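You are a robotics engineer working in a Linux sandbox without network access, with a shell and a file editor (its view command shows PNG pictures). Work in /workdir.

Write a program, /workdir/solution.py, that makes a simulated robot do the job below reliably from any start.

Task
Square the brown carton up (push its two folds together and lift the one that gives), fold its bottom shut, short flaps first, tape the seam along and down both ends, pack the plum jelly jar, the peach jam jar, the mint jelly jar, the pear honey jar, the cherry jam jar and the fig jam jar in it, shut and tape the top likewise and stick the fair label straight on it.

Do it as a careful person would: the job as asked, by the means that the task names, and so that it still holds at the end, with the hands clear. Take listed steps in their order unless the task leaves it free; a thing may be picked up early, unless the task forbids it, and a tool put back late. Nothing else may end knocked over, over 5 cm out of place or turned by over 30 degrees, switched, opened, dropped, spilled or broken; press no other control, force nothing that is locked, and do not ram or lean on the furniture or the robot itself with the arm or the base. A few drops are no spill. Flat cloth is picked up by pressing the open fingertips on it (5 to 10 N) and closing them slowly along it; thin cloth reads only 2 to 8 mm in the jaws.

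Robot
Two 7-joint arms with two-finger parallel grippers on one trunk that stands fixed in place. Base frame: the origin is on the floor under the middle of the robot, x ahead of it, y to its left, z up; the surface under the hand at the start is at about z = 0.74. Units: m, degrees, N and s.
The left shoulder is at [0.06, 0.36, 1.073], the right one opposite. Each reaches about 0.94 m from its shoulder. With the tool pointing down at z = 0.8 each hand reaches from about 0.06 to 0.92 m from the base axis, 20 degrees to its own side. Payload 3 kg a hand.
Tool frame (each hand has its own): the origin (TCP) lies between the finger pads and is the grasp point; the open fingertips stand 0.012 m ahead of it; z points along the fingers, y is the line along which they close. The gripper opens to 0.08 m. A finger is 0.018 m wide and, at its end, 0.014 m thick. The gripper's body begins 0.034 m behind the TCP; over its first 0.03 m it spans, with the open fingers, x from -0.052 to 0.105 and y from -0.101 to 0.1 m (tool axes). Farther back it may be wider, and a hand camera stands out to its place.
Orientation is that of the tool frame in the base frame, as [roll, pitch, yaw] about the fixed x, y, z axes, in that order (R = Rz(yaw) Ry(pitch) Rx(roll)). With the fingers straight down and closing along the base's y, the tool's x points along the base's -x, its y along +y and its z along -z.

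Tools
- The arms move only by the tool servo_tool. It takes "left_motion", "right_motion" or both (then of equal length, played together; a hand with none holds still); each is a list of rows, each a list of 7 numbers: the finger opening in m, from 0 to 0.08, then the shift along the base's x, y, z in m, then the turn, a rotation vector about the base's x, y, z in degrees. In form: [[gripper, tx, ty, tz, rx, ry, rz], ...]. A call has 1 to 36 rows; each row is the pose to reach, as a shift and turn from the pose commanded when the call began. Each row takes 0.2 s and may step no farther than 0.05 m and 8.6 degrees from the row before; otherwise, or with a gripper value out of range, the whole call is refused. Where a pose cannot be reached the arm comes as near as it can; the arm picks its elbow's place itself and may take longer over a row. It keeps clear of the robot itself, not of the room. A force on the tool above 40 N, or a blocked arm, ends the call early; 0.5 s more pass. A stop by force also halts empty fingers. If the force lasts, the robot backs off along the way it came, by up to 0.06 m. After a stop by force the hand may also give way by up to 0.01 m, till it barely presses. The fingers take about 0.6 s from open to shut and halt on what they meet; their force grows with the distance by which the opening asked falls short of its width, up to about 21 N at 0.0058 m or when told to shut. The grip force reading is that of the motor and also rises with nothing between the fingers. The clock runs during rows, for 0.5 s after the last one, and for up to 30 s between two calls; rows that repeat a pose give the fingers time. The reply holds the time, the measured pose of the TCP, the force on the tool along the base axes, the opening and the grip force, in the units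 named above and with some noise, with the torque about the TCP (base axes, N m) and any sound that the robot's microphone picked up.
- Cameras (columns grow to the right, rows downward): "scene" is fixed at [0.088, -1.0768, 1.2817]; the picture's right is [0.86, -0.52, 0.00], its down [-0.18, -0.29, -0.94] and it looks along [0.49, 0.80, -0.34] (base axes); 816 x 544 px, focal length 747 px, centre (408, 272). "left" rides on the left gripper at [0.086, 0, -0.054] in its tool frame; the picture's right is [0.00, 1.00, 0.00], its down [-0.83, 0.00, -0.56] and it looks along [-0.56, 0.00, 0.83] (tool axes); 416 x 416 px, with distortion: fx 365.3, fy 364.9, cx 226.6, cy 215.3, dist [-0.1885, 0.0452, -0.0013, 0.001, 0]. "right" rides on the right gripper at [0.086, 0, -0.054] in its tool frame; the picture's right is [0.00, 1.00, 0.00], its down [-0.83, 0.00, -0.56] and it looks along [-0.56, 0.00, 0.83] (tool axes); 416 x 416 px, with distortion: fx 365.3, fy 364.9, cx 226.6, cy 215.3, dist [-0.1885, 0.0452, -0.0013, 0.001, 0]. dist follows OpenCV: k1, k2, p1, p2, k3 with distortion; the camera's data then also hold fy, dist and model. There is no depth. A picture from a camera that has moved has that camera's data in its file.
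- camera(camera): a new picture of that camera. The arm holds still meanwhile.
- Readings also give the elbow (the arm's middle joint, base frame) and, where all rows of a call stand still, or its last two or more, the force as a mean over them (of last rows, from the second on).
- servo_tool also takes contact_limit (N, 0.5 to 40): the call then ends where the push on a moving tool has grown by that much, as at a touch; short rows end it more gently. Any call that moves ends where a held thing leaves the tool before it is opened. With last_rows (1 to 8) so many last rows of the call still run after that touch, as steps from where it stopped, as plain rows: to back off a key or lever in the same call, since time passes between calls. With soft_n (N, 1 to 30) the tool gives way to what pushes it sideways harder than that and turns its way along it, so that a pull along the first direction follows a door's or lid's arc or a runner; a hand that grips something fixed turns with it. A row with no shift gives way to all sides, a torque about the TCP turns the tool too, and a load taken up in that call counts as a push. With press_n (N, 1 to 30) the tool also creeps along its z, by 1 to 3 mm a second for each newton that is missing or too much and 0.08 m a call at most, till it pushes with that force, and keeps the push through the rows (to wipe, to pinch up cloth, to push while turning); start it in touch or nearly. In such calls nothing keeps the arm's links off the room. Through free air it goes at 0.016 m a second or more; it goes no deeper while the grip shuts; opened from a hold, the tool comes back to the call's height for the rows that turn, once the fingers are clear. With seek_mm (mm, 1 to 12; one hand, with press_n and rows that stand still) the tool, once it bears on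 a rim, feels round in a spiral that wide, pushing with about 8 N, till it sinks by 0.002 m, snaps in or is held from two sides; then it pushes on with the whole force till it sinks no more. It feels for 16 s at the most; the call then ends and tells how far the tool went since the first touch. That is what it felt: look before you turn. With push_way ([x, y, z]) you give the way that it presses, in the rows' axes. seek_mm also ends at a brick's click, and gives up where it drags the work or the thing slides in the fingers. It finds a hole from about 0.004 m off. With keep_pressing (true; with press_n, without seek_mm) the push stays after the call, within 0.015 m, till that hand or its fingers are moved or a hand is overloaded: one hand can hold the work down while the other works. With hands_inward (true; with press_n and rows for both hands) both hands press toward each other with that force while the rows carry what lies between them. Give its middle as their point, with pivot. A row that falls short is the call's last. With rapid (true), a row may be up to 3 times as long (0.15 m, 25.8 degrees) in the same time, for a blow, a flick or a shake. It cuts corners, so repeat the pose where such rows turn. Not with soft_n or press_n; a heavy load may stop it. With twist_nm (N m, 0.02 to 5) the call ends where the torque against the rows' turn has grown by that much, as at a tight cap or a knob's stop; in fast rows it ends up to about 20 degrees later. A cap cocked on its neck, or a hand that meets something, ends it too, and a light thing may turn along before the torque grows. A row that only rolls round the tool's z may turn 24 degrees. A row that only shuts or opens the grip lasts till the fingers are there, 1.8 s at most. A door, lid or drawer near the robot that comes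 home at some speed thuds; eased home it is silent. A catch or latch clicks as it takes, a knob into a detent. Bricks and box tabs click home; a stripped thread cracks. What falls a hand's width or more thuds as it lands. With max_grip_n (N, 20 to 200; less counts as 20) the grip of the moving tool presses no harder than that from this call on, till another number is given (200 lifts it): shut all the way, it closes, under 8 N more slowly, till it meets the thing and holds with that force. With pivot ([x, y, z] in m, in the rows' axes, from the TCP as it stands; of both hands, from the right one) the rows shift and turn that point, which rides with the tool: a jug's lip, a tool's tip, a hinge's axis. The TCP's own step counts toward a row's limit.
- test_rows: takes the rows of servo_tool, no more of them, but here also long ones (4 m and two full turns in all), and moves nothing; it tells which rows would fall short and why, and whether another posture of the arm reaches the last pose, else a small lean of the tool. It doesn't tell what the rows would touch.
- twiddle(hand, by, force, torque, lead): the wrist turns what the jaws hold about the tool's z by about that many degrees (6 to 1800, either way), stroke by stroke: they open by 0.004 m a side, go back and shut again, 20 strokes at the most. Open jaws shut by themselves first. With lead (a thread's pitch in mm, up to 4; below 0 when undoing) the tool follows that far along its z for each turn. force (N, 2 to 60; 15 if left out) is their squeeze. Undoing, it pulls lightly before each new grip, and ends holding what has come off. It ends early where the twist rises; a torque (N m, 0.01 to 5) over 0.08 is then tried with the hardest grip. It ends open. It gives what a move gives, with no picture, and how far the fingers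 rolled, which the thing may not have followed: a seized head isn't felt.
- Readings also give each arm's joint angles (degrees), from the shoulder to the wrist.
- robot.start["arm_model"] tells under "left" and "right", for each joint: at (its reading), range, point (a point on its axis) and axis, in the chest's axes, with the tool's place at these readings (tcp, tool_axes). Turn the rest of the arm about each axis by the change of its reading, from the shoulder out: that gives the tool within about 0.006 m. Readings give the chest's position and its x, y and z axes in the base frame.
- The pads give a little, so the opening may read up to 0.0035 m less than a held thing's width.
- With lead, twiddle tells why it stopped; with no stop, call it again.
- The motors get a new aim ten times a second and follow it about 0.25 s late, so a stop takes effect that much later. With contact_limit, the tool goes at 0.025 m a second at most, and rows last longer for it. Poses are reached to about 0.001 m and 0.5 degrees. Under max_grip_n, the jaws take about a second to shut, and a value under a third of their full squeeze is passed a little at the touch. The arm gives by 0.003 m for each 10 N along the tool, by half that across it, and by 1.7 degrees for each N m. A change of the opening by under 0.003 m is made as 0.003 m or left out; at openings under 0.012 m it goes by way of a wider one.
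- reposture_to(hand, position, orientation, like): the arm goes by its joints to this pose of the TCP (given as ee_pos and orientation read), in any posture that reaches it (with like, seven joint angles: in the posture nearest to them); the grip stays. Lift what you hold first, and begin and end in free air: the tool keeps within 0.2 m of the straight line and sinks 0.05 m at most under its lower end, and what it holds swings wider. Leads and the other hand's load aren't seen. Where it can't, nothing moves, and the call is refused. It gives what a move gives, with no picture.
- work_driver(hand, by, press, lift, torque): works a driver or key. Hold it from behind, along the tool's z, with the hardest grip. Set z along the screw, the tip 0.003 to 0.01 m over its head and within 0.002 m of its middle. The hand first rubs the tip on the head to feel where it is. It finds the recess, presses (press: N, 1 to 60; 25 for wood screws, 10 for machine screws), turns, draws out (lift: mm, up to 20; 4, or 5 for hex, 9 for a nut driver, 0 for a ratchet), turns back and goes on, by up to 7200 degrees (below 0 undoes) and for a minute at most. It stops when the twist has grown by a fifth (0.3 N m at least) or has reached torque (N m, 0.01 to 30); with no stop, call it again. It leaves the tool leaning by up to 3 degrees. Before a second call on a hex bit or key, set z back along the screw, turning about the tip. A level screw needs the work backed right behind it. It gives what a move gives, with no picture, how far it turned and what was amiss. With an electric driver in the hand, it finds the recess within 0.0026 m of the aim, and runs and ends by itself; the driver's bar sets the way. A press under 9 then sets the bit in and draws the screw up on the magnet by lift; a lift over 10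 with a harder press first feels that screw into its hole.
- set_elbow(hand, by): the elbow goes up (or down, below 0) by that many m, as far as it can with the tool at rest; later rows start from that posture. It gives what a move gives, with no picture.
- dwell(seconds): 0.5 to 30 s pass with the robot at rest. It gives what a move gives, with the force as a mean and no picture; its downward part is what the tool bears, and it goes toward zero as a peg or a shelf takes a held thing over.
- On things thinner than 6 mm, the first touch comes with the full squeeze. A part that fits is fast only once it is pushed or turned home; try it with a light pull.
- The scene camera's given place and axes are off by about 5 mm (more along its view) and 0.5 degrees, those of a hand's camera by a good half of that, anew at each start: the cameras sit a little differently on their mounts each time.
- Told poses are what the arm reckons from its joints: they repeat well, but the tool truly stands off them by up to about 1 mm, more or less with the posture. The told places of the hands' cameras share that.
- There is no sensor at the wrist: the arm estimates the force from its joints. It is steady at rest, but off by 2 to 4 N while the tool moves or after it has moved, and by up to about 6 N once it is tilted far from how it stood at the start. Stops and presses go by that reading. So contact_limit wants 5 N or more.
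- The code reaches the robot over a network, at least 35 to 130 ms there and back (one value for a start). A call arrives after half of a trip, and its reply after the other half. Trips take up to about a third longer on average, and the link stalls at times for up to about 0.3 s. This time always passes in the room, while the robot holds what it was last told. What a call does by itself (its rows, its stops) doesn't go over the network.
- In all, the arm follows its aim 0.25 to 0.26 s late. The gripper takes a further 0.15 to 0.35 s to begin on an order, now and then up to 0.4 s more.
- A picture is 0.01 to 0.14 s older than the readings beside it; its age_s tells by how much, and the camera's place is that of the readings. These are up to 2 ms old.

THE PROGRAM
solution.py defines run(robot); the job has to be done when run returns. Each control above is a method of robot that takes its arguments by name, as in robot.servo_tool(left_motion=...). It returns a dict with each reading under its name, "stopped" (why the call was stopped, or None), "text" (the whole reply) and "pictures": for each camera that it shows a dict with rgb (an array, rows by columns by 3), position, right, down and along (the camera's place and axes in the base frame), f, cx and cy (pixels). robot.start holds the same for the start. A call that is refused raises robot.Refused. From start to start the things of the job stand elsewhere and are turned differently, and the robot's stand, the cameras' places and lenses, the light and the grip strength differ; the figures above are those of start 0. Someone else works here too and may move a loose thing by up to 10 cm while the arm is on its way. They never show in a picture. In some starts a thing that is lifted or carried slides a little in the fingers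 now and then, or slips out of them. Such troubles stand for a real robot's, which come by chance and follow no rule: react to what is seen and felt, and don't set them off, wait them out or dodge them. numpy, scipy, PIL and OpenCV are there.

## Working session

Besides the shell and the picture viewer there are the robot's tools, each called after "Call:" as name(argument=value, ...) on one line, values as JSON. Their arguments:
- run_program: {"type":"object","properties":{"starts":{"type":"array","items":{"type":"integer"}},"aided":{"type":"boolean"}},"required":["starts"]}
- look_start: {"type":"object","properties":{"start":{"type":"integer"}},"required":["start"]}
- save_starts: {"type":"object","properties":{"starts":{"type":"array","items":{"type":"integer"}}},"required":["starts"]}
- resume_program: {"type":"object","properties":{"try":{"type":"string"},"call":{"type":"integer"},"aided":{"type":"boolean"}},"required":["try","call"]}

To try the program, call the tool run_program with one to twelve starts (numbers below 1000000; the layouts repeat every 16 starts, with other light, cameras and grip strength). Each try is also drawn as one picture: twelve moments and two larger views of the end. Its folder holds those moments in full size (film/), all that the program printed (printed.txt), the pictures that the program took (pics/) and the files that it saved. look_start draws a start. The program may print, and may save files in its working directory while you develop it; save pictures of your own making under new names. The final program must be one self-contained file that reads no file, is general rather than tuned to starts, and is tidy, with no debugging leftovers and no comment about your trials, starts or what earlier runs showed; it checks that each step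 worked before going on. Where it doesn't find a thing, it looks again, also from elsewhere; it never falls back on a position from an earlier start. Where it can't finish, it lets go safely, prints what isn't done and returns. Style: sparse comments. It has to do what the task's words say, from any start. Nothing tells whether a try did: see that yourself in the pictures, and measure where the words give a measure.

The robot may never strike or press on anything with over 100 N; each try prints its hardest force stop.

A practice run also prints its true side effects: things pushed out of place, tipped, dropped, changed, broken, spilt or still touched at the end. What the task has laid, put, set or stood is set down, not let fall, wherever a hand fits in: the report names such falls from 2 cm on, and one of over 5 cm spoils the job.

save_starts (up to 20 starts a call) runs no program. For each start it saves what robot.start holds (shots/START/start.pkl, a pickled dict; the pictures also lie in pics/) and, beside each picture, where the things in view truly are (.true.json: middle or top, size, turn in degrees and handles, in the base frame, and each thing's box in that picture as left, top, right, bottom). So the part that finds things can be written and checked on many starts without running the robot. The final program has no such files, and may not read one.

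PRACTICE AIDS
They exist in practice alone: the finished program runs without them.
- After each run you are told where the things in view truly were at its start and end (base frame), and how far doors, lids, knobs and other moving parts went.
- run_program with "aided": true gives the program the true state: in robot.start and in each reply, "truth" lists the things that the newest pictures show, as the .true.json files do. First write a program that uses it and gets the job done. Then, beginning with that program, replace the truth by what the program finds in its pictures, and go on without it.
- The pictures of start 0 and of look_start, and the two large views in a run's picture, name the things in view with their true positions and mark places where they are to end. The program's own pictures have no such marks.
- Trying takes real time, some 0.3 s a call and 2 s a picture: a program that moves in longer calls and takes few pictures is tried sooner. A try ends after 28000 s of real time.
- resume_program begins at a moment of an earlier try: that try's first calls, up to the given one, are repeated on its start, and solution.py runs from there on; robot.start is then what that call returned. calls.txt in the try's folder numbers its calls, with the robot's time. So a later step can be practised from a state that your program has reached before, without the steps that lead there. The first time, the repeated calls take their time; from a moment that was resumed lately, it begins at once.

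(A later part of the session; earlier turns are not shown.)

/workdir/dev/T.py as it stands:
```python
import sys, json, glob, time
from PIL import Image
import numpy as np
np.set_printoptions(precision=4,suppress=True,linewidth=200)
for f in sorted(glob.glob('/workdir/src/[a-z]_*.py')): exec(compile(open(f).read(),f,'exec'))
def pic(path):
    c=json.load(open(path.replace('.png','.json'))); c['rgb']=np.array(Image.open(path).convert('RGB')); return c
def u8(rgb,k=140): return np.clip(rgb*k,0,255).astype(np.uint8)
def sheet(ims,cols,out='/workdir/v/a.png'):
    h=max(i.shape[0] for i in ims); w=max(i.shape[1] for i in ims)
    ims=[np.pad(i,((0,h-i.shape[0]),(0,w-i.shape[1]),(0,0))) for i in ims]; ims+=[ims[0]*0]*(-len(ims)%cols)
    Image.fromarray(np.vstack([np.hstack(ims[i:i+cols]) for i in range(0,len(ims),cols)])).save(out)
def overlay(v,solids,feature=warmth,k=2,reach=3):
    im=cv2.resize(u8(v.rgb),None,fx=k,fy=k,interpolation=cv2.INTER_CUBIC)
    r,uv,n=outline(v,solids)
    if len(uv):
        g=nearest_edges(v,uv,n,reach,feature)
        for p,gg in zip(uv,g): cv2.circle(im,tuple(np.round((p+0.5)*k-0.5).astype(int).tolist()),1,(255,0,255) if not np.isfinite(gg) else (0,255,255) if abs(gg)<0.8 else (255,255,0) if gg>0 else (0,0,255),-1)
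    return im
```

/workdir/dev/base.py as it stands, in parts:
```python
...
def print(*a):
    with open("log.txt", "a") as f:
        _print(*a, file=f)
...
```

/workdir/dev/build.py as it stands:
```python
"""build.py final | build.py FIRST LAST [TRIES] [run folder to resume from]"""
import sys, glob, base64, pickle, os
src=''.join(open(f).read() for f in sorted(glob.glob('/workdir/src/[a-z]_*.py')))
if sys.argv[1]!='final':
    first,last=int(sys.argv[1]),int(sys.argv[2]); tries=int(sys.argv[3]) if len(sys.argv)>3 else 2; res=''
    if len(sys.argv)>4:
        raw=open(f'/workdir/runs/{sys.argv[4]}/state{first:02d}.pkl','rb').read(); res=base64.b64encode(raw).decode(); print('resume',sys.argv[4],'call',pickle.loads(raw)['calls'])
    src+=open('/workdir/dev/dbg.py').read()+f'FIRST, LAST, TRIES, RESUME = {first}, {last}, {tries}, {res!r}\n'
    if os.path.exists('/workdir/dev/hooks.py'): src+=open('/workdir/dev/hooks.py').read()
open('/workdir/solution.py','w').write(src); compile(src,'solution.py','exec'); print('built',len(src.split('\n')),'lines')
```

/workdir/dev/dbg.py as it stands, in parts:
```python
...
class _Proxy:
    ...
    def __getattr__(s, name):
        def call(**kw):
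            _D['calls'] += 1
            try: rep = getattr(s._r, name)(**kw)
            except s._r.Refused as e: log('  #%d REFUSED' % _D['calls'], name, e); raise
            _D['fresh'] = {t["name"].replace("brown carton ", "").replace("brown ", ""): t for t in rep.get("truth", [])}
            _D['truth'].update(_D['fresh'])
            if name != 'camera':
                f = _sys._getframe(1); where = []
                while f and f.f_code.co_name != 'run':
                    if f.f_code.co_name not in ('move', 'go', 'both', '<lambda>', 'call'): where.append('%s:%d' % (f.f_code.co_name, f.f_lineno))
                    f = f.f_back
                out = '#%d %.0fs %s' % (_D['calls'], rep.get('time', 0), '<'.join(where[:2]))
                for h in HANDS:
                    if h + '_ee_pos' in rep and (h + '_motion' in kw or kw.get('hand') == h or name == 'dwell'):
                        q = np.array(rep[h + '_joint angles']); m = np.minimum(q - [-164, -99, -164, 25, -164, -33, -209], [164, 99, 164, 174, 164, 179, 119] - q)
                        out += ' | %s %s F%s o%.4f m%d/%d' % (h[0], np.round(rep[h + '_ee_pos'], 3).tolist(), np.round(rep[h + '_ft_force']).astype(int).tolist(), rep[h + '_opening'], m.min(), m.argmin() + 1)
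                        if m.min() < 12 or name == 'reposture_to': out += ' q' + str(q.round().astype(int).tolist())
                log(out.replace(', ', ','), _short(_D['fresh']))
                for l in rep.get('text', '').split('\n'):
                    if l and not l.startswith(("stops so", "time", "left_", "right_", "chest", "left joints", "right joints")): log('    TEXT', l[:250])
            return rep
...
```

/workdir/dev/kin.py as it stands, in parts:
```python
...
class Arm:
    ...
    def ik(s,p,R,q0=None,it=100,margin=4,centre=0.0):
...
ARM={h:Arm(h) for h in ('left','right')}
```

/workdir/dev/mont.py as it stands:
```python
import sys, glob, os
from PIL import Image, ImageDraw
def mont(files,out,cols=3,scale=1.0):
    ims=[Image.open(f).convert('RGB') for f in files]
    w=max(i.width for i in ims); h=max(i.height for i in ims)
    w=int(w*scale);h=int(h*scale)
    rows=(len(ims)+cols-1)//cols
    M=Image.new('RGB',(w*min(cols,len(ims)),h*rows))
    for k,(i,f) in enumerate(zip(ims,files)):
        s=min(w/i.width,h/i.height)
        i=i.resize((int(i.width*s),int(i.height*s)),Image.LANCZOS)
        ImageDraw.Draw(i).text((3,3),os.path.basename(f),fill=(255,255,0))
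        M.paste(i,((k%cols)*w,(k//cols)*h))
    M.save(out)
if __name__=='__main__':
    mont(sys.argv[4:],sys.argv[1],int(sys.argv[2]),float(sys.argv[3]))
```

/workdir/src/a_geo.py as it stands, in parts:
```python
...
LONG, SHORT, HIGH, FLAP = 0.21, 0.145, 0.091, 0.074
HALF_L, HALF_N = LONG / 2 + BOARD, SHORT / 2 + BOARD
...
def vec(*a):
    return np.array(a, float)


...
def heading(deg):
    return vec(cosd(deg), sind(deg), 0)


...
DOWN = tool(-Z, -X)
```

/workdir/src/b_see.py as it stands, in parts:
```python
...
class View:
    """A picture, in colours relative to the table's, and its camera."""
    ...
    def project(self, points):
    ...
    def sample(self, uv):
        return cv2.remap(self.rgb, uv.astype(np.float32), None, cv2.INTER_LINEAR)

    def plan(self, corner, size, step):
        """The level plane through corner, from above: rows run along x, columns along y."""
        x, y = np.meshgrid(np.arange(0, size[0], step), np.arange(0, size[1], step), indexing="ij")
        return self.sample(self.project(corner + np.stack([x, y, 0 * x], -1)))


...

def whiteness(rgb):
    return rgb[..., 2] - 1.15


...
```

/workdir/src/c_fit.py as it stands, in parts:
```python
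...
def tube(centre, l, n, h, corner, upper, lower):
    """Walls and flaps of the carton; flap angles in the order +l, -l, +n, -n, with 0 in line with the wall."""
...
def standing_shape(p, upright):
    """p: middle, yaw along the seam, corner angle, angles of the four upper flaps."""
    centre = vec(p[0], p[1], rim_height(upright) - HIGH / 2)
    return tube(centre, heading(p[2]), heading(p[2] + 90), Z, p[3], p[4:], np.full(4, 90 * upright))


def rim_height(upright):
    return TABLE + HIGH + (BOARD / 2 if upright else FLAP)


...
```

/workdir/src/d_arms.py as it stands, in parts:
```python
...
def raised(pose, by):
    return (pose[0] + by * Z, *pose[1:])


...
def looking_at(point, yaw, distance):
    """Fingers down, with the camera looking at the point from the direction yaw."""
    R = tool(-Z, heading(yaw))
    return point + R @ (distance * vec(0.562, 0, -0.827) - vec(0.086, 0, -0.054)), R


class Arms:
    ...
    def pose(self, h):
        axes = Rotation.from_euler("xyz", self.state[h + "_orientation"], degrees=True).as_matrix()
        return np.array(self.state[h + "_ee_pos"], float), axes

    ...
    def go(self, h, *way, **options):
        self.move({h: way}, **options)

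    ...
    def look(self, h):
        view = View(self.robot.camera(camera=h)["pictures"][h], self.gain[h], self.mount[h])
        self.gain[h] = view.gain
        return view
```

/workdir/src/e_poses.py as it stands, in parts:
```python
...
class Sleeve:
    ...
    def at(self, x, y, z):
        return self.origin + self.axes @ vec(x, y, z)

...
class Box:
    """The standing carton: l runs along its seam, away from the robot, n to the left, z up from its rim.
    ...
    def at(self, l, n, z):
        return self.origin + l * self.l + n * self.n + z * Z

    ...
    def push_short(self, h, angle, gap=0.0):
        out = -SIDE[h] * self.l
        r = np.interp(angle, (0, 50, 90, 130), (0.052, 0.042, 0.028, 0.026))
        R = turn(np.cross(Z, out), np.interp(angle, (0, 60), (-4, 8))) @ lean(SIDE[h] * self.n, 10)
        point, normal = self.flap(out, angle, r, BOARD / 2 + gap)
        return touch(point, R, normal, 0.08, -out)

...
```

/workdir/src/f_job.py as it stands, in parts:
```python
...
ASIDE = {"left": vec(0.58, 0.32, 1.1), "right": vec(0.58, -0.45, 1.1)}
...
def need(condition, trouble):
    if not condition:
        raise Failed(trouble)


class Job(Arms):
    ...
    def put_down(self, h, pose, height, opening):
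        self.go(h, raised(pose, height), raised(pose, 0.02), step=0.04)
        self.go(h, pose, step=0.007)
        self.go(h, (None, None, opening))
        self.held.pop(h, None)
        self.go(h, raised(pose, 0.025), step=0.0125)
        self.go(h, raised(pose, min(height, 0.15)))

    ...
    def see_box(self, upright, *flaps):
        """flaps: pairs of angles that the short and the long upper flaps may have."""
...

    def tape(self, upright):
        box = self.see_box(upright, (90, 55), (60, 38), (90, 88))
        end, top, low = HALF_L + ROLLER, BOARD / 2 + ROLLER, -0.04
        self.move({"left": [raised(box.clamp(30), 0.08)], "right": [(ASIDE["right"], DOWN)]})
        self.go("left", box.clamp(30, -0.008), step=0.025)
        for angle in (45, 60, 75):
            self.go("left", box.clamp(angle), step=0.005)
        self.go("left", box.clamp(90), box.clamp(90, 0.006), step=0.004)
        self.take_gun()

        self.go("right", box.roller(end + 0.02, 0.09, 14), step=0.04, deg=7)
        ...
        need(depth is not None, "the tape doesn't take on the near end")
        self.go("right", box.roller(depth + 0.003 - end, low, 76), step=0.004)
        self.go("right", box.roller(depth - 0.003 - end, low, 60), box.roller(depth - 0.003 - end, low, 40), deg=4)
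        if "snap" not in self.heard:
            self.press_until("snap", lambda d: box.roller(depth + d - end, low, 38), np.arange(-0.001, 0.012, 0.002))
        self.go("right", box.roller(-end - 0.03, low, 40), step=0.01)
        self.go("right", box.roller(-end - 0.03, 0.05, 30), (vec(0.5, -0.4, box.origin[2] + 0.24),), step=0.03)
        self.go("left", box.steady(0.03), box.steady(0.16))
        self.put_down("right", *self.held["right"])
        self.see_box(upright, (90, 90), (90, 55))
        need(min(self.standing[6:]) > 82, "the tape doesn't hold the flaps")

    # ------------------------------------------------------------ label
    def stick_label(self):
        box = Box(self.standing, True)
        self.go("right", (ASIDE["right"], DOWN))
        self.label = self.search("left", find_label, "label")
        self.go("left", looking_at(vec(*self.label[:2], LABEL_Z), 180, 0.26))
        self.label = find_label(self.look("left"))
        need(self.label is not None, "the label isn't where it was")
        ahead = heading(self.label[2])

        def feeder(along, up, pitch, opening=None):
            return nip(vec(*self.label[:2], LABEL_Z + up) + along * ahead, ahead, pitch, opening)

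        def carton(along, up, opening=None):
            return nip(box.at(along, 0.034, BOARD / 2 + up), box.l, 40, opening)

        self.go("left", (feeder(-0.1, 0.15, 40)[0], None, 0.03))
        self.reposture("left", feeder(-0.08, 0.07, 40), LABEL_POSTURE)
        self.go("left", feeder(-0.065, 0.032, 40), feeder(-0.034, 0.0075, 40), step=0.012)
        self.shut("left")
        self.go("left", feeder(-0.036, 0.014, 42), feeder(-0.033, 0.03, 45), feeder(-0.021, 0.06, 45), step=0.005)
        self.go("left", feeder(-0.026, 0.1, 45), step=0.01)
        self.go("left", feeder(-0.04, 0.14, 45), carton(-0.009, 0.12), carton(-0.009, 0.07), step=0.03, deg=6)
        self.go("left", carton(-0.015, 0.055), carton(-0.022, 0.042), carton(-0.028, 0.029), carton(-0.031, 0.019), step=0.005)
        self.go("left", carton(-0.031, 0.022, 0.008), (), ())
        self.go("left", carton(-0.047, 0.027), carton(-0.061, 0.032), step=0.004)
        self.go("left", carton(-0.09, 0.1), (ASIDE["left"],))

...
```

```bash
cd /workdir/runs; cut -c1-235 058_start0/log.txt | sed 's/<lambda>//; s/ ftf:[-0-9]*//; s/ btf:[-0-9]*//; s/ ltf:[-0-9]*//; s/ rtf:[-0-9]*//'; ls 058_start0/*.jpg
```

```text
=== STEP 5 folding the short bottom flaps, after call 156, real 311 s
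#157 259s overlook:759<see_box:778 | l [0.574,0.05,1.223] F[1,0,1] o0.0798 m61/4 | r [0.574,-0.253,1.223] F[1,0,-1] o0.0800 m70/4  C[0.653,-0.171,0.859] -8.0/90 bbf:-2 bw:96 fbf:-0 lbf:0 lw:84 rbf:0 rw:84
  FIT@159 [ 0.6709 -0.098 ] [-8.1 84.6  1.4  0.9  1.   0.5] share [0.75] sd [0.4 0.3] [0.2 0.3 0.5 0.4 0.5 0.4] err [0.6 0.8] dyaw -0.1  C[0.653,-0.171,0.859] -8.0/90 bbf:-2 bw:96 fbf:-0 lbf:0 lw:84 rbf:0 rw:84
#160 262s settle:953<fold_short:963 | l [0.682,-0.023,1.041] F[1,2,1] o0.0498 m48/4 | r [0.579,-0.45,1.101] F[0,-1,-2] o0.0800 m54/4  C[0.653,-0.171,0.859] -8.0/90 bbf:-2 bw:96 fbf:-0 lbf:0 lw:84 rbf:0 rw:84
#161 264s settle:954<fold_short:963 | l [0.682,-0.023,0.961] F[-1,2,1] o0.0498 m54/4  C[0.653,-0.171,0.859] -8.0/90 bbf:-2 bw:96 fbf:-0 lbf:0 lw:84 rbf:0 rw:84
#162 265s shut:505<settle:955 | l [0.681,-0.023,0.961] F[-1,2,1] o0.0034 m54/4  C[0.653,-0.17,0.859] -8.0/90 bbf:-2 bw:96 fbf:-0 lbf:0 lw:84 rbf:0 rw:84
#163 266s settle:956<fold_short:963 | l [0.69,-0.025,0.976] F[0,0,1] o0.0034 m50/4  C[0.662,-0.173,0.875] -8.0/90 bbf:-2 bw:96 fbf:-0 lbf:0 lw:84 rbf:0 rw:84
#164 267s release_flap:941<settle:957 | l [0.69,-0.025,0.961] F[0,1,2] o0.0034 m51/4  C[0.662,-0.173,0.86] -8.0/90 bbf:-2 bw:96 fbf:-0 lbf:0 lw:84 rbf:0 rw:84
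#165 269s release_flap:942<settle:957 | l [0.69,-0.025,0.961] F[0,1,3] o0.0504 m51/4  C[0.662,-0.172,0.859] -8.0/90 bbf:-2 bw:96 fbf:-0 lbf:0 lw:84 rbf:0 rw:84
#166 271s release_flap:943<settle:957 | l [0.691,-0.026,1.05] F[-1,2,1] o0.0504 m43/4  C[0.662,-0.172,0.859] -8.0/90 bbf:-2 bw:96 fbf:-0 lbf:0 lw:84 rbf:0 rw:84
#167 273s overlook:759<see_box:778 | l [0.575,0.05,1.223] F[-1,1,1] o0.0800 m61/4 | r [0.575,-0.251,1.223] F[0,0,0] o0.0800 m70/4  C[0.662,-0.172,0.859] -8.0/90 bbf:-2 bw:96 fbf:-0 lbf:0 lw:84 rbf:0 rw:84
  FIT@169 [ 0.6797 -0.0989] [-7.9 84.9  1.3  1.1  0.9  0.6] share [0.8] sd [0.3 0.3] [0.2 0.3 0.5 0.4 0.5 0.4] err [1.  0.7] dyaw 0.1  C[0.662,-0.172,0.859] -8.0/90 bbf:-2 bw:96 fbf:-0 lbf:0 lw:84 rbf:0 rw:84
#170 277s fold_short:964 | l [0.511,-0.074,1.008] F[0,1,1] o0.0800 m65/4 | r [0.849,-0.125,1.007] F[0,-1,0] o0.0800 m3/4 q[8,66,25,28,-16,80,-64]  C[0.662,-0.172,0.859] -8.0/90 bbf:-2 bw:96 fbf:-0 lbf:0 lw:84 rbf:0 rw:84
#171 282s fold_short:965 | l [0.556,-0.08,0.905] F[3,2,8] o0.0800 m61/6 | r [0.804,-0.12,0.903] F[-5,0,7] o0.0800 m21/4  C[0.664,-0.173,0.859] -9.0/90 fbf:-2 lbf:102 lw:87 rbf:107 rw:87
#172 284s fold_short:966 | l [0.554,-0.08,0.869] F[2,1,4] o0.0800 m58/6 | r [0.806,-0.12,0.868] F[-2,1,4] o0.0800 m22/4  C[0.664,-0.173,0.859] -9.0/90 bw:93 lbf:154 lw:87 rbf:156 rw:87
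#173 294s wait:509<fold_short:967 | l [0.553,-0.08,0.868] F[2,1,3] o0.0800 m59/6 | r [0.806,-0.12,0.868] F[-2,1,3] o0.0800 m22/4  C[0.664,-0.173,0.859] -9.0/90 bw:93 lbf:155 lw:87 rbf:157 rw:87
#174 296s fold_short:968 | l [0.553,-0.079,0.982] F[0,1,0] o0.0800 m64/4 | r [0.807,-0.12,0.982] F[1,-1,0] o0.0800 m11/4 q[7,62,22,37,-6,86,-63]  C[0.672,-0.174,0.859] -5.0/90 bbf:-1 bw:90 fbf:-1 lbf:94 lw:90 rbf:95 rw:90
#175 297s wait:509 | l [0.553,-0.08,0.982] F[0,2,0] o0.0800 m64/4 | r [0.807,-0.12,0.982] F[1,-1,-1] o0.0800 m11/4 q[7,62,22,36,-6,86,-63]  C[0.672,-0.174,0.859] -5.0/90 bbf:-1 bw:90 fbf:-1 lbf:94 lw:90 rbf:95 rw:90
=== STEP 6 folding the long bottom flaps, after call 175, real 372 s
#176 299s overlook:759<see_box:778 | l [0.575,0.052,1.223] F[1,2,2] o0.0800 m61/4 | r [0.574,-0.251,1.223] F[0,-1,-1] o0.0800 m70/4  C[0.672,-0.174,0.859] -5.0/90 bbf:-1 bw:90 fbf:-1 lbf:94 lw:90 rbf:95 rw:90
  FIT@178 [ 0.6786 -0.0993] [-5.6 89.9 91.4 90.1  0.6 -1.4] share [0.89] sd [0.2 0.3] [0.2 0.2 3.5 8.  0.5 0.4] err [-0.7  0.7] dyaw -0.6  C[0.672,-0.174,0.859] -5.0/90 bbf:-1 bw:90 fbf:-1 lbf:94 lw:90 rbf:95 rw:90
#179 302s fold_long:972 | l [0.688,-0.001,0.973] F[0,1,1] o0.0601 m64/4 | r [0.669,-0.198,0.973] F[0,-1,0] o0.0601 m61/4  C[0.672,-0.174,0.859] -5.0/90 bbf:-1 bw:90 fbf:-1 lbf:94 lw:90 rbf:95 rw:90
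#180 307s fold_long:973 | l [0.683,-0.072,0.931] F[1,10,7] o0.0596 m56/2 | r [0.677,-0.128,0.93] F[0,-10,8] o0.0601 m64/4  C[0.672,-0.174,0.859] -6.0/90 bbf:78 bw:90 fbf:78 lbf:94 lw:90 rbf:95 rw:90
#181 308s fold_long:974 | l [0.684,-0.073,0.924] F[0,12,7] o0.0601 m54/2 | r [0.677,-0.128,0.923] F[-2,-10,6] o0.0601 m64/4  C[0.672,-0.175,0.859] -6.0/90 bbf:86 bw:90 fbf:87 lbf:94 lw:90 rbf:95 rw:90
#182 316s wait:509<fold_long:975 | l [0.684,-0.073,0.924] F[1,12,6] o0.0601 m54/2 | r [0.677,-0.128,0.923] F[-2,-10,5] o0.0601 m64/4  C[0.672,-0.175,0.859] -6.0/90 bbf:87 bw:90 fbf:88 lbf:94 lw:90 rbf:95 rw:90
#183 319s fold_long:976 | l [0.684,-0.05,1.067] F[0,2,0] o0.0601 m53/4 | r [0.673,-0.15,1.066] F[0,-2,-1] o0.0601 m69/4  C[0.671,-0.174,0.859] -6.0/90 bbf:50 bw:90 fbf:51 lbf:94 lw:90 rbf:95 rw:90
#184 320s wait:509 | l [0.684,-0.05,1.067] F[0,2,0] o0.0601 m53/4 | r [0.673,-0.15,1.066] F[0,-2,-1] o0.0601 m69/4  C[0.671,-0.174,0.859] -6.0/90 bbf:50 bw:90 fbf:51 lbf:94 lw:90 rbf:95 rw:90
=== STEP 7 taping the bottom, after call 184, real 408 s
#185 323s overlook:759<see_box:778 | l [0.574,0.051,1.223] F[0,1,2] o0.0800 m61/4 | r [0.573,-0.251,1.223] F[-1,1,0] o0.0800 m70/4  C[0.671,-0.174,0.859] -6.0/90 bbf:50 bw:90 fbf:51 lbf:94 lw:90 rbf:95 rw:90
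  FIT@187 [ 0.6786 -0.0991] [-6.  89.7 90.9 90.  50.6 51.1] share [0.97, 0.95, 0.89] sd [0.3 0.2] [0.2 0.2 7.8 8.  0.8 0.7] err [-0.6  1. ] dyaw -0.0  C[0.671,-0.174,0.859] -6.0/90 bbf:50 bw:90 fbf:51 lbf:94 lw:90 rbf:95 rw
#188 326s tape:1053 | l [0.605,-0.092,1.047] F[0,1,1] o0.0800 m66/4 | r [0.58,-0.451,1.101] F[1,-1,-1] o0.0800 m54/4  C[0.671,-0.174,0.859] -6.0/90 bbf:50 bw:90 fbf:51 lbf:94 lw:90 rbf:95 rw:90
#189 327s tape:1054 | l [0.605,-0.092,0.976] F[0,1,2] o0.0800 m70/2  C[0.671,-0.174,0.859] -6.0/90 bbf:50 bw:90 fbf:51 lbf:94 lw:90 rbf:95
#190 329s tape:1056 | l [0.604,-0.091,0.96] F[0,0,1] o0.0720 m69/2  C[0.671,-0.174,0.859] -6.0/90 bbf:50 bw:90 fbf:51 lbf:94 lw:90 rbf:95
#191 331s tape:1056 | l [0.605,-0.092,0.95] F[0,0,5] o0.0529 m68/2  C[0.671,-0.174,0.859] -6.0/90 bbf:58 bw:90 fbf:58 lbf:94 lw:90 rbf:95
#192 332s tape:1056 | l [0.605,-0.092,0.939] F[-1,0,7] o0.0409 m67/2  C[0.671,-0.173,0.859] -6.0/90 bbf:71 bw:90 fbf:71 lbf:94 lw:90 rbf:95
#193 334s tape:1057 | l [0.605,-0.092,0.92] F[0,0,10] o0.0349 m65/2  C[0.671,-0.173,0.859] -6.0/90 bbf:90 bw:90 fbf:90 lbf:94 lw:90 rbf:95
#194 336s take_gun:1030<tape:1058 | r [0.689,-0.526,0.935] F[0,-1,0] o0.0399 m70/4  C[0.671,-0.173,0.859] -6.0/90 bbf:91 bw:90 fbf:90 lbf:94 lw:90 rbf:95
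  FIT@195 [ 0.6586 -0.524 ] [-6.9] share [0.73] sd [0.5 0.3] [0.2]  
#196 338s take_gun:1030<tape:1058 | r [0.69,-0.528,0.934] F[0,0,0] o0.0399 m71/4  C[0.671,-0.173,0.859] -6.0/90 bbf:91 bw:90 fbf:90 lbf:94 lw:90 rbf:95
  FIT@197 [ 0.6584 -0.5242] [-6.9] share [0.72] sd [0.5 0.3] [0.2]  
#198 340s take_gun:1036<tape:1058 | r [0.69,-0.529,0.795] F[0,0,0] o0.0399 m45/6  C[0.671,-0.173,0.859] -6.0/90 bbf:91 bw:90 fbf:90 lbf:94 lw:90
#199 341s take_gun:1037<tape:1058 | r [0.691,-0.529,0.764] F[0,0,0] o0.0399 m43/6  C[0.671,-0.173,0.859] -6.0/90 bbf:91 bw:90 fbf:90 lbf:94 lw:90
#200 342s shut:505<take_gun:1038 | r [0.691,-0.529,0.764] F[0,1,0] o0.0221 m43/6  C[0.671,-0.173,0.859] -6.0/90 bbf:91 bw:90 fbf:90 lbf:94 lw:90
#201 345s take_gun:1041<tape:1058 | r [0.69,-0.529,1.013] F[0,0,-5] o0.0221 m61/4  C[0.671,-0.173,0.859] -6.0/90 bbf:91 bw:90 fbf:90 lbf:94 lw:90
#202 349s tape:1060 | r [0.808,-0.109,1.173] F[0,-3,-4] o0.0221 m50/4  C[0.671,-0.173,0.859] -6.0/90 bbf:91 bw:90 fbf:90 lbf:94 lw:90
#203 351s tape:1061 | r [0.796,-0.108,1.043] F[0,-2,-2] o0.0221 m56/2  C[0.671,-0.173,0.859] -6.0/90 bbf:91 bw:90 fbf:90 lbf:94 lw:90
#204 352s press_until:1045<tape:1062 | r [0.787,-0.107,1.043] F[3,-3,-4] o0.0221 m58/2  C[0.671,-0.173,0.859] -6.0/90 bbf:91 bw:90 fbf:90 lbf:94 lw:90
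#205 353s press_until:1045<tape:1062 | r [0.784,-0.107,1.043] F[4,-2,-4] o0.0221 m58/2  C[0.671,-0.173,0.859] -6.0/90 bbf:91 bw:90 fbf:90 lbf:94 lw:90
#206 354s press_until:1045<tape:1062 | r [0.782,-0.107,1.043] F[6,-3,-3] o0.0221 m59/2  C[0.671,-0.173,0.859] -6.0/90 bbf:91 bw:90 fbf:90 lbf:94 lw:90
#207 354s press_until:1045<tape:1062 | r [0.779,-0.106,1.044] F[7,-3,-2] o0.0223 m59/2  C[0.67,-0.173,0.859] -6.0/90 bbf:91 bw:90 fbf:90 lbf:94 lw:90
    TEXT heard: rip
#208 357s tape:1064 | r [0.769,-0.106,1.077] F[4,-3,-4] o0.0227 m64/2  C[0.67,-0.173,0.859] -6.0/90 bbf:91 bw:90 fbf:90 lbf:94 lw:90
    TEXT heard: rip
#209 360s tape:1065 | r [0.792,-0.108,1.102] F[0,-1,-4] o0.0221 m53/7  C[0.671,-0.173,0.859] -6.0/90 bbf:91 bw:90 fbf:90 lbf:94 lw:90
#210 361s tape:1067 | r [0.792,-0.108,1.1] F[0,-3,11] o0.0221 m54/7  C[0.671,-0.173,0.859] -6.0/90 bbf:91 bw:90 fbf:90 lbf:94 lw:90
    TEXT heard: rip
#211 362s tape:1068 | r [0.762,-0.105,1.097] F[4,-2,10] o0.0221 m52/7  C[0.671,-0.173,0.859] -6.0/90 bbf:91 bw:90 fbf:91 lbf:94 lw:90
    TEXT heard: rip
#212 366s tape:1071 | l [0.685,-0.036,0.927] F[0,2,1] o0.0703 m43/2  C[0.671,-0.173,0.859] -6.0/90 bbf:91 bw:90 fbf:91 lbf:94 lw:90 rbf:95
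#213 367s tape:1072 | l [0.685,-0.037,0.921] F[0,1,13] o0.0699 m42/2  C[0.671,-0.173,0.859] -6.0/90 bbf:91 bw:90 fbf:91 lbf:94 rbf:95 rw:90
#214 374s tape:1073 | r [0.546,-0.082,1.096] F[3,-2,8] o0.0223 m37/4  C[0.671,-0.172,0.859] -6.0/90 bbf:91 bw:90 fbf:91 lbf:94 rbf:95 rw:90
    TEXT heard: rip, rip, rip, rip
#215 380s tape:1075 | r [0.389,-0.066,0.972] F[1,-2,-2] o0.0221 m7/4 q[-20,-11,48,166,138,76,-56]  C[0.671,-0.173,0.859] -6.0/90 bbf:91 bw:90 fbf:91 lbf:94 rbf:95 rw:90
#216 381s press_until:1045<tape:1077 | r [0.395,-0.066,0.972] F[-4,-3,-2] o0.0221 m8/4 q[-20,-10,48,166,136,75,-56]  C[0.671,-0.172,0.859] -6.0/90 bbf:91 bw:90 fbf:91 lbf:94 rbf:95 rw:90
    TEXT heard: rip
#217 384s tape:1079 | r [0.396,-0.066,0.94] F[-5,-3,-2] o0.0223 m11/4 q[-23,2,47,163,134,74,-66]  C[0.672,-0.172,0.859] -6.0/90 bbf:91 bw:90 fbf:91 lbf:94 rbf:95 rw:90
    TEXT heard: rip
#218 386s tape:1080 | r [0.467,-0.074,1.021] F[0,-3,-4] o0.0221 m21/4  C[0.672,-0.172,0.859] -5.0/90 bbf:91 bw:90 fbf:91 lbf:94 rbf:95 rw:90
#219 387s press_until:1045<tape:1082 | r [0.475,-0.075,1.024] F[0,-2,-4] o0.0221 m22/4  C[0.672,-0.172,0.859] -5.0/90 bbf:91 bw:90 fbf:91 lbf:94 rbf:95 rw:90
#220 388s press_until:1045<tape:1082 | r [0.476,-0.074,1.024] F[-2,-2,-4] o0.0221 m23/4  C[0.672,-0.172,0.859] -5.0/90 bbf:91 bw:90 fbf:90 lbf:94 rbf:95 rw:90
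    TEXT heard: snap
#221 390s tape:1083 | r [0.443,-0.071,1.021] F[2,-3,-4] o0.0221 m17/4  C[0.672,-0.172,0.859] -5.0/90 bbf:91 bw:90 fbf:90 lbf:94 rbf:95 rw:90
#222 393s tape:1084 | r [0.499,-0.401,1.146] F[0,-2,-4] o0.0221 m38/4  C[0.672,-0.172,0.859] -5.0/90 bbf:91 bw:90 fbf:90 lbf:94 rbf:95 rw:90
#223 395s tape:1085 | l [0.685,-0.037,1.082] F[1,2,-1] o0.0703 m53/2  C[0.671,-0.172,0.859] -5.0/90 bbf:91 bw:90 fbf:90 lbf:94 rbf:95 rw:90
#224 400s put_down:722<tape:1086 | r [0.691,-0.528,0.785] F[-1,0,-6] o0.0221 m45/6  C[0.671,-0.172,0.859] -5.0/90 bbf:91 bw:90 fbf:90 lbf:94 rbf:95 rw:90
#225 401s put_down:723<tape:1086 | r [0.69,-0.528,0.766] F[1,-1,-4] o0.0221 m43/6  C[0.671,-0.172,0.859] -5.0/90 bbf:91 bw:90 fbf:90 lbf:94 rbf:95 rw:90
#226 402s put_down:724<tape:1086 | r [0.691,-0.528,0.765] F[0,0,-2] o0.0380 m43/6  C[0.671,-0.172,0.859] -5.0/90 bbf:91 bw:90 fbf:90 lbf:94 rbf:95 rw:90
#227 404s put_down:726<tape:1086 | r [0.69,-0.529,0.79] F[0,0,-1] o0.0380 m45/6  C[0.671,-0.172,0.859] -5.0/90 bbf:91 bw:90 fbf:90 lbf:94 rbf:95 rw:90
#228 405s put_down:727<tape:1086 | r [0.69,-0.529,0.915] F[0,0,-2] o0.0380 m57/4  C[0.671,-0.172,0.859] -5.0/90 bbf:91 bw:90 fbf:90 lbf:94 rbf:95 rw:90
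#229 407s overlook:759<see_box:778 | l [0.573,0.052,1.224] F[2,0,0] o0.0800 m61/4 | r [0.572,-0.25,1.223] F[0,-2,-1] o0.0800 m70/4  C[0.671,-0.172,0.859] -5.0/90 bbf:91 bw:90 fbf:90 lbf:94 lw:90 rbf:95 rw:90
  FIT@231 [ 0.6781 -0.0974] [-6.  89.1 90.3 90.1 80.3 71.8] share [0.85, 0.85] sd [0.3 0.3] [0.2 0.3 7.8 8.  2.  3.1] err [-1.8  0.8] dyaw -1.0  C[0.671,-0.172,0.859] -5.0/90 bbf:91 bw:90 fbf:90 lbf:94 lw:90 rbf:95 rw:90
!!! TROUBLE in taping the bottom: the tape doesn't hold the flaps
058_start0/fit159.jpg
058_start0/fit169.jpg
058_start0/fit178.jpg
058_start0/fit187.jpg
058_start0/fit195.jpg
058_start0/fit197.jpg
058_start0/fit231.jpg
```

```bash
cd /workdir/runs/058_start0; python ../../dev/mont.py /workdir/v/a.png 1 1.0 fit187.jpg fit231.jpg
```

```text
(no output)
```

View /workdir/v/a.png

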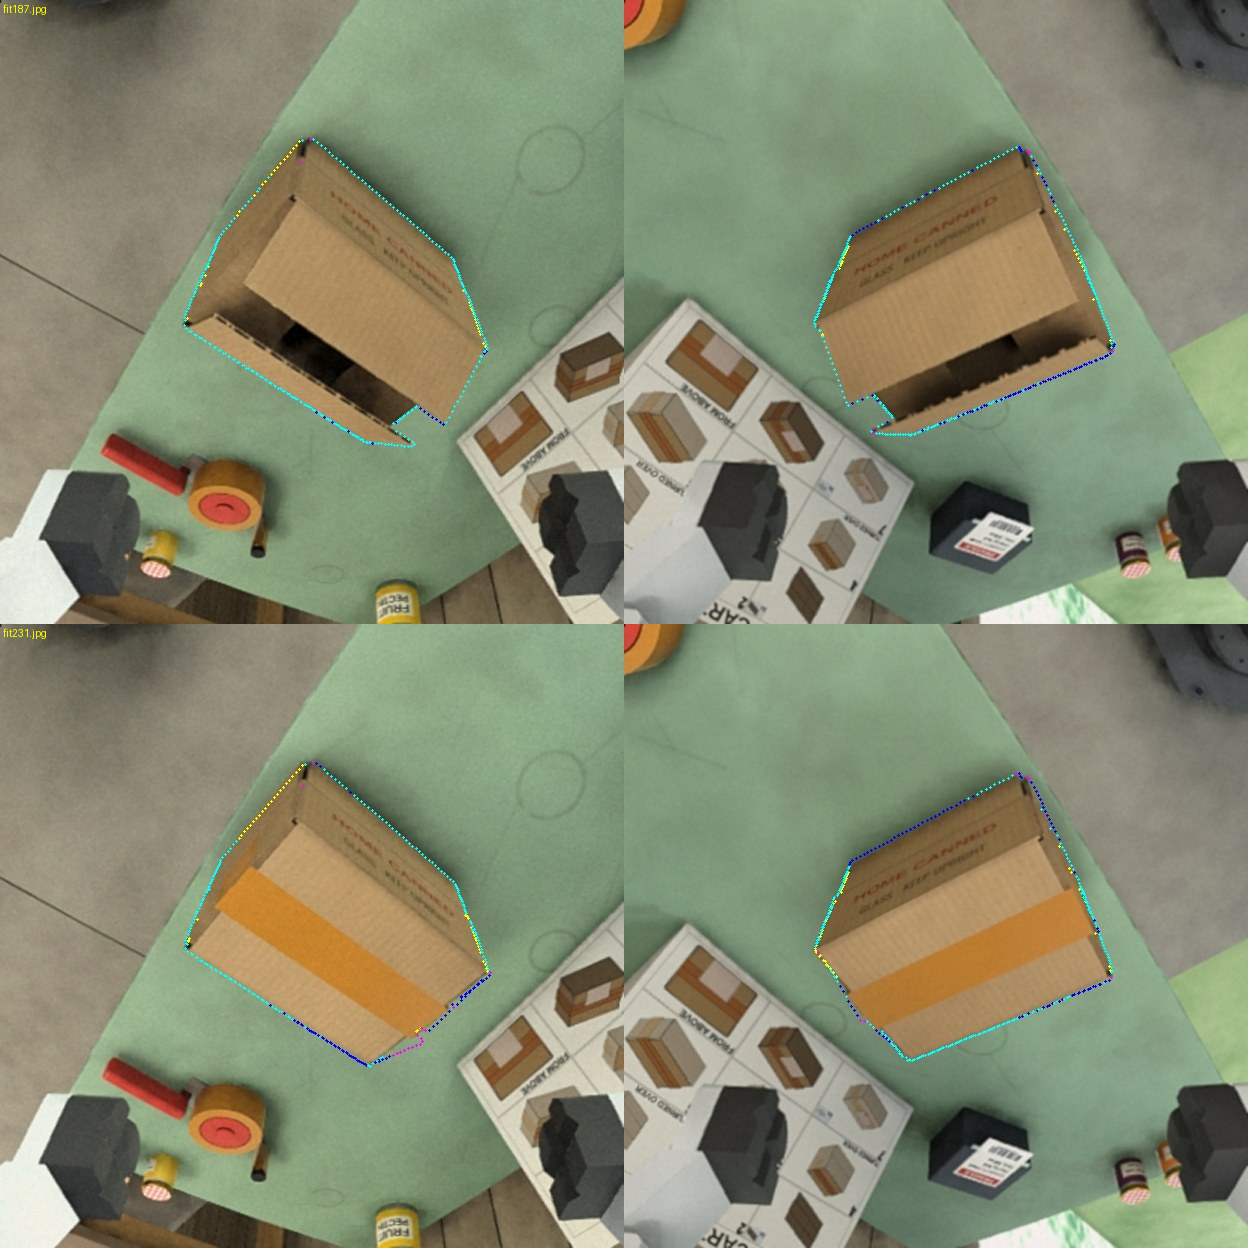

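```bash
cd /workdir; cat > /tmp/t1.py <<'E'
import sys; sys.path.insert(0,'/workdir/dev')
exec(open('/workdir/dev/T.py').read())
import kin
A=kin.ARM['right']
def q4(pose,q0=(8,60,20,50,-10,80,-64)):
    q,e=A.ik(pose[0],pose[1],q0,margin=0)
    return round(q[3]),round(e*1000,1)
for dx in (0,0.009):
    b=Box([0.68+dx,-0.10,-8],False)
    for a,g in ((0,0.01),(0,0),(14,0),(28,0),(60,0),(90,0),(120,0)): print(dx,a,b.push_short('right',a,g)[0],q4(b.push_short('right',a,g)))
    print('raised',q4(raised(b.push_short('right',0,0.01),0.04)))
    for d in (0.18,0.2,0.22,0.25):
        P=looking_at(b.at(HALF_L,0,-0.02),-35,d); print(d,P[0],q4(P,(8,60,20,50,-10,80,-160)))
fs=sorted(glob.glob('runs/058_start0/pics/*.png'))[-2:]; print(fs)
b=Box([0.6781,-0.0974,-6],False)
for f in fs:
    v=View(pic(f))
    for name,p in (('tape',b.at(0,0,0.002)),('card',b.at(0,0.05,0.002)),('wall tape',b.at(-HALF_L,0,-0.02)),('wall',b.at(-HALF_L,0.05,-0.02))):
        c=v.sample(v.project(p[None,None]))[0,0]; print(name,c,c/c[1])
E
python /tmp/t1.py
```

```text
0 0 [ 0.8497 -0.126   0.9681] (40, np.float64(0.0))
0 0 [ 0.8398 -0.1246  0.9681] (49, np.float64(0.0))
0 14 [ 0.8285 -0.123   0.9637] (51, np.float64(0.0))
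0 28 [ 0.8182 -0.1215  0.9565] (52, np.float64(0.0))
0 60 [ 0.803  -0.1194  0.9305] (48, np.float64(0.0))
0 90 [ 0.8054 -0.1197  0.9104] (47, np.float64(0.0))
0 120 [ 0.8068 -0.1199  0.8992] (47, np.float64(0.1))
raised (28, np.float64(0.7))
0.18 [ 0.7999 -0.1238  0.9799] (55, np.float64(0.0))
0.2 [ 0.8091 -0.1302  0.9964] (47, np.float64(0.1))
0.22 [ 0.8183 -0.1367  1.0129] (34, np.float64(0.1))
0.25 [ 0.8321 -0.1464  1.0377] (28, np.float64(9.6))
0.009 0 [ 0.8587 -0.126   0.9681] (28, np.float64(2.6))
0.009 0 [ 0.8488 -0.1246  0.9681] (41, np.float64(0.1))
0.009 14 [ 0.8375 -0.123   0.9637] (43, np.float64(0.0))
0.009 28 [ 0.8272 -0.1215  0.9565] (44, np.float64(0.0))
0.009 60 [ 0.812  -0.1194  0.9305] (38, np.float64(0.1))
0.009 90 [ 0.8144 -0.1197  0.9104] (37, np.float64(0.0))
0.009 120 [ 0.8158 -0.1199  0.8992] (36, np.float64(0.1))
raised (28, np.float64(6.6))
0.18 [ 0.8089 -0.1238  0.9799] (48, np.float64(0.1))
0.2 [ 0.8181 -0.1302  0.9964] (38, np.float64(0.1))
0.22 [ 0.8273 -0.1367  1.0129] (28, np.float64(4.6))
0.25 [ 0.8411 -0.1464  1.0377] (28, np.float64(15.2))
['runs/058_start0/pics/269_left.png', 'runs/058_start0/pics/270_right.png']
tape [1.2137 0.7992 0.2791] [1.5186 1.     0.3492]
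card [1.1568 0.9495 0.6652] [1.2183 1.     0.7006]
wall tape [1.0942 0.7599 0.3541] [1.4398 1.     0.4659]
wall [0.9116 0.7427 0.5152] [1.2273 1.     0.6937]
tape [1.2282 0.8173 0.3189] [1.5028 1.     0.3902]
card [1.1268 0.9078 0.6321] [1.2412 1.     0.6963]
wall tape [1.0942 0.8004 0.431 ] [1.367  1.     0.5385]
wall [0.9382 0.8228 0.6089] [1.1402 1.     0.74  ]
```

```bash
cd /workdir; python - <<'E'
def sub(f,a,b,n=1):
    s=open(f).read(); assert s.count(a)>=1,(f,a); open(f,'w').write(s.replace(a,b))
sub('src/e_poses.py',"np.interp(angle, (0, 60), (-4, 8))","np.interp(angle, (0, 60), (-10, 8))")
sub('src/b_see.py','''def whiteness(rgb):''','''def is_tape(rgb):
    return (rgb[..., 2] < 0.47 * rgb[..., 0]) & (rgb[..., 0] > 1.25 * rgb[..., 1])


def whiteness(rgb):''')
sub('src/b_see.py','''    def plan(self, corner''','''    def along(self, start, end):
        return self.sample(self.project(np.linspace(start, end, 40)[None]))[0]

    def plan(self, corner''')
sub('src/c_fit.py','''    centre = vec(p[0], p[1], rim_height(upright) - HIGH / 2)
    return tube(centre, heading(p[2]), heading(p[2] + 90), Z, p[3], p[4:], np.full(4, 90 * upright))''','''    centre = vec(p[0], p[1], rim_height(upright) - HIGH / 2)
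    flaps = np.where(p[4:] > 80, 90, p[4:])
    return tube(centre, heading(p[2]), heading(p[2] + 90), Z, p[3], flaps, np.full(4, 90 * upright))''')
sub('src/f_job.py','''    def tape(self, upright):
        box = self.see_box(upright, (90, 55), (60, 38), (90, 88))
        end,''','''    def is_taped(self, box):
        """Looks along the seam from both ends."""
        for h, way, yaw in (("left", -1, 160), ("right", 1, -30)):
            before = self.aim[h]
            self.go(h, looking_at(box.at(way * HALF_L, 0, -0.01), box.yaw + yaw, 0.185))
            view = self.look(h)
            self.go(h, before)
            seam = [view.along(box.at(0, n, 0), box.at(way * 0.104, n, 0)) for n in (-0.012, 0.012)]
            wall = view.along(box.at(way * HALF_L, 0, -0.002), box.at(way * HALF_L, 0, -0.038))
            if min(is_tape(line).mean() for line in seam + [wall]) < 0.9:
                return False
        return True

    def tape(self, upright):
        for strip in range(3):
            box = self.see_box(upright, (90, 90), (90, 55), (60, 38))
            if min(self.standing[6:]) > 65 and self.is_taped(box):
                return
            need(strip < 2, "the tape doesn't cover the seam and both ends")
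            self.lay_tape(box)

    def lay_tape(self, box):
        end,''')
sub('src/f_job.py','''        self.put_down("right", *self.held["right"])
        self.see_box(upright, (90, 90), (90, 55))
        need(min(self.standing[6:]) > 82, "the tape doesn't hold the flaps")
''','''        self.put_down("right", *self.held["right"])
''')
sub('src/f_job.py','''        box = Box(self.standing, True)
        self.go("right", (ASIDE["right"], DOWN))
        self.label = self''','''        box = self.see_box(True, (90, 90))
        self.go("right", (ASIDE["right"], DOWN))
        self.label = self''')
E
python dev/build.py 7 14 1 058_start0
```

```text
resume 058_start0 call 184
built 1274 lines
```

Call:
resume_program(try="058_start0", call=184, aided=true)

```text
start 0: the program ran to its end; ended at 830 s after 266 calls; force stops 0; side effects: none; picture: runs/059_start0/film.png
truly, at the start (base frame, m): brown carton middle [0.719, 0.002, 0.742], turned -93.0 degrees; plum jelly jar middle [0.672, 0.185, 0.772], turned -42.0 degrees; brown carton inside top [0.679, 0.004, 0.816], turned -93.0 degrees; peach jam jar middle [0.768, 0.168, 0.772], turned -33.0 degrees; mint jelly jar middle [0.875, 0.124, 0.772], turned -79.0 degrees; pear honey jar middle [0.666, -0.368, 0.772], turned -82.0 degrees; cherry jam jar middle [0.765, -0.307, 0.772], turned -82.0 degrees; fig jam jar middle [0.758, -0.384, 0.772], turned -98.0 degrees; fair label middle [0.89, 0.277, 0.815], turned -66.0 degrees; brown carton right bottom flap middle [0.632, -0.171, 0.744], turned to -0.0 degrees (shut 90.0, open 0.0); brown carton back bottom flap middle [0.63, -0.139, 0.751], turned to 0.0 degrees (shut 90.0, open 0.0); brown carton left bottom flap middle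 [0.642, 0.039, 0.748], turned to 0.0 degrees (shut 90.0, open 0.0); brown carton right wall middle [0.711, -0.175, 0.744], turned to 2.0 degrees (shut 90.0, open 0.0); brown carton left wall middle [0.72, 0.035, 0.748], turned to 2.0 degrees (shut 90.0, open 0.0); brown carton back wall middle [0.712, -0.142, 0.751], turned to 178.0 degrees (shut 90.0, open 0.0); label feeder middle [0.92, 0.29, 0.777], turned -66.0 degrees
truly, at the end (base frame, m): brown carton middle [0.662, -0.173, 0.787], turned 173.0 degrees; fair label middle [0.892, 0.278, 0.815], turned -66.0 degrees; brown carton right top flap middle [0.602, -0.09, 0.829], turned to 90.0 degrees (shut 90.0, open 0.0); brown carton back top flap middle [0.676, -0.062, 0.833], turned to 90.3 degrees (shut 90.0, open 0.0); brown carton front top flap middle [0.667, -0.136, 0.833], turned to 90.3 degrees (shut 90.0, open 0.0); brown carton right wall middle [0.566, -0.085, 0.787], turned to 89.5 degrees (shut 90.0, open 0.0); brown carton back wall middle [0.681, -0.025, 0.787], turned to 90.5 degrees (shut 90.0, open 0.0); brown carton front bottom flap middle [0.667, -0.136, 0.742], turned to 90.0 degrees (shut 90.0, open 0.0); brown carton left wall middle [0.777, -0.113, 0.787], turned to 89.5 degrees (shut 90.0, open 0.0)
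truly, parts that move: brown carton right bottom flap turns from 90 (shut) to 0 (open) degrees: -0 at the start, -0 to 156.6 on the way, 89.7 at the end; brown carton back bottom flap turns from 90 (shut) to 0 (open) degrees: 0 at the start, -1.6 to 90.6 on the way, 90 at the end; brown carton left bottom flap turns from 90 (shut) to 0 (open) degrees: 0 at the start, 0 to 155.3 on the way, 89.7 at the end; brown carton right wall turns from 90 (shut) to 0 (open) degrees: 2 at the start, 2 to 90.2 on the way, 89.5 at the end; brown carton left wall turns from 90 (shut) to 0 (open) degrees: 2 at the start, 2 to 90.2 on the way, 89.5 at the end; brown carton back wall turns from 90 (shut) to 0 (open) degrees: 178 at the start, 89.8 to 178 on the way, 90.5 at the end; brown carton front bottom flap turns from 90 (shut) to 0 (open) degrees: -0 at the start, -1.5 to 90.6 on the way, 90 at the end; brown carton right top flap turns from 90 (shut) to 0 (open) degrees: 0 at the start, -109.2 to 96.1 on the way, 90 at the end
trouble 14: the label isn't on the carton
```

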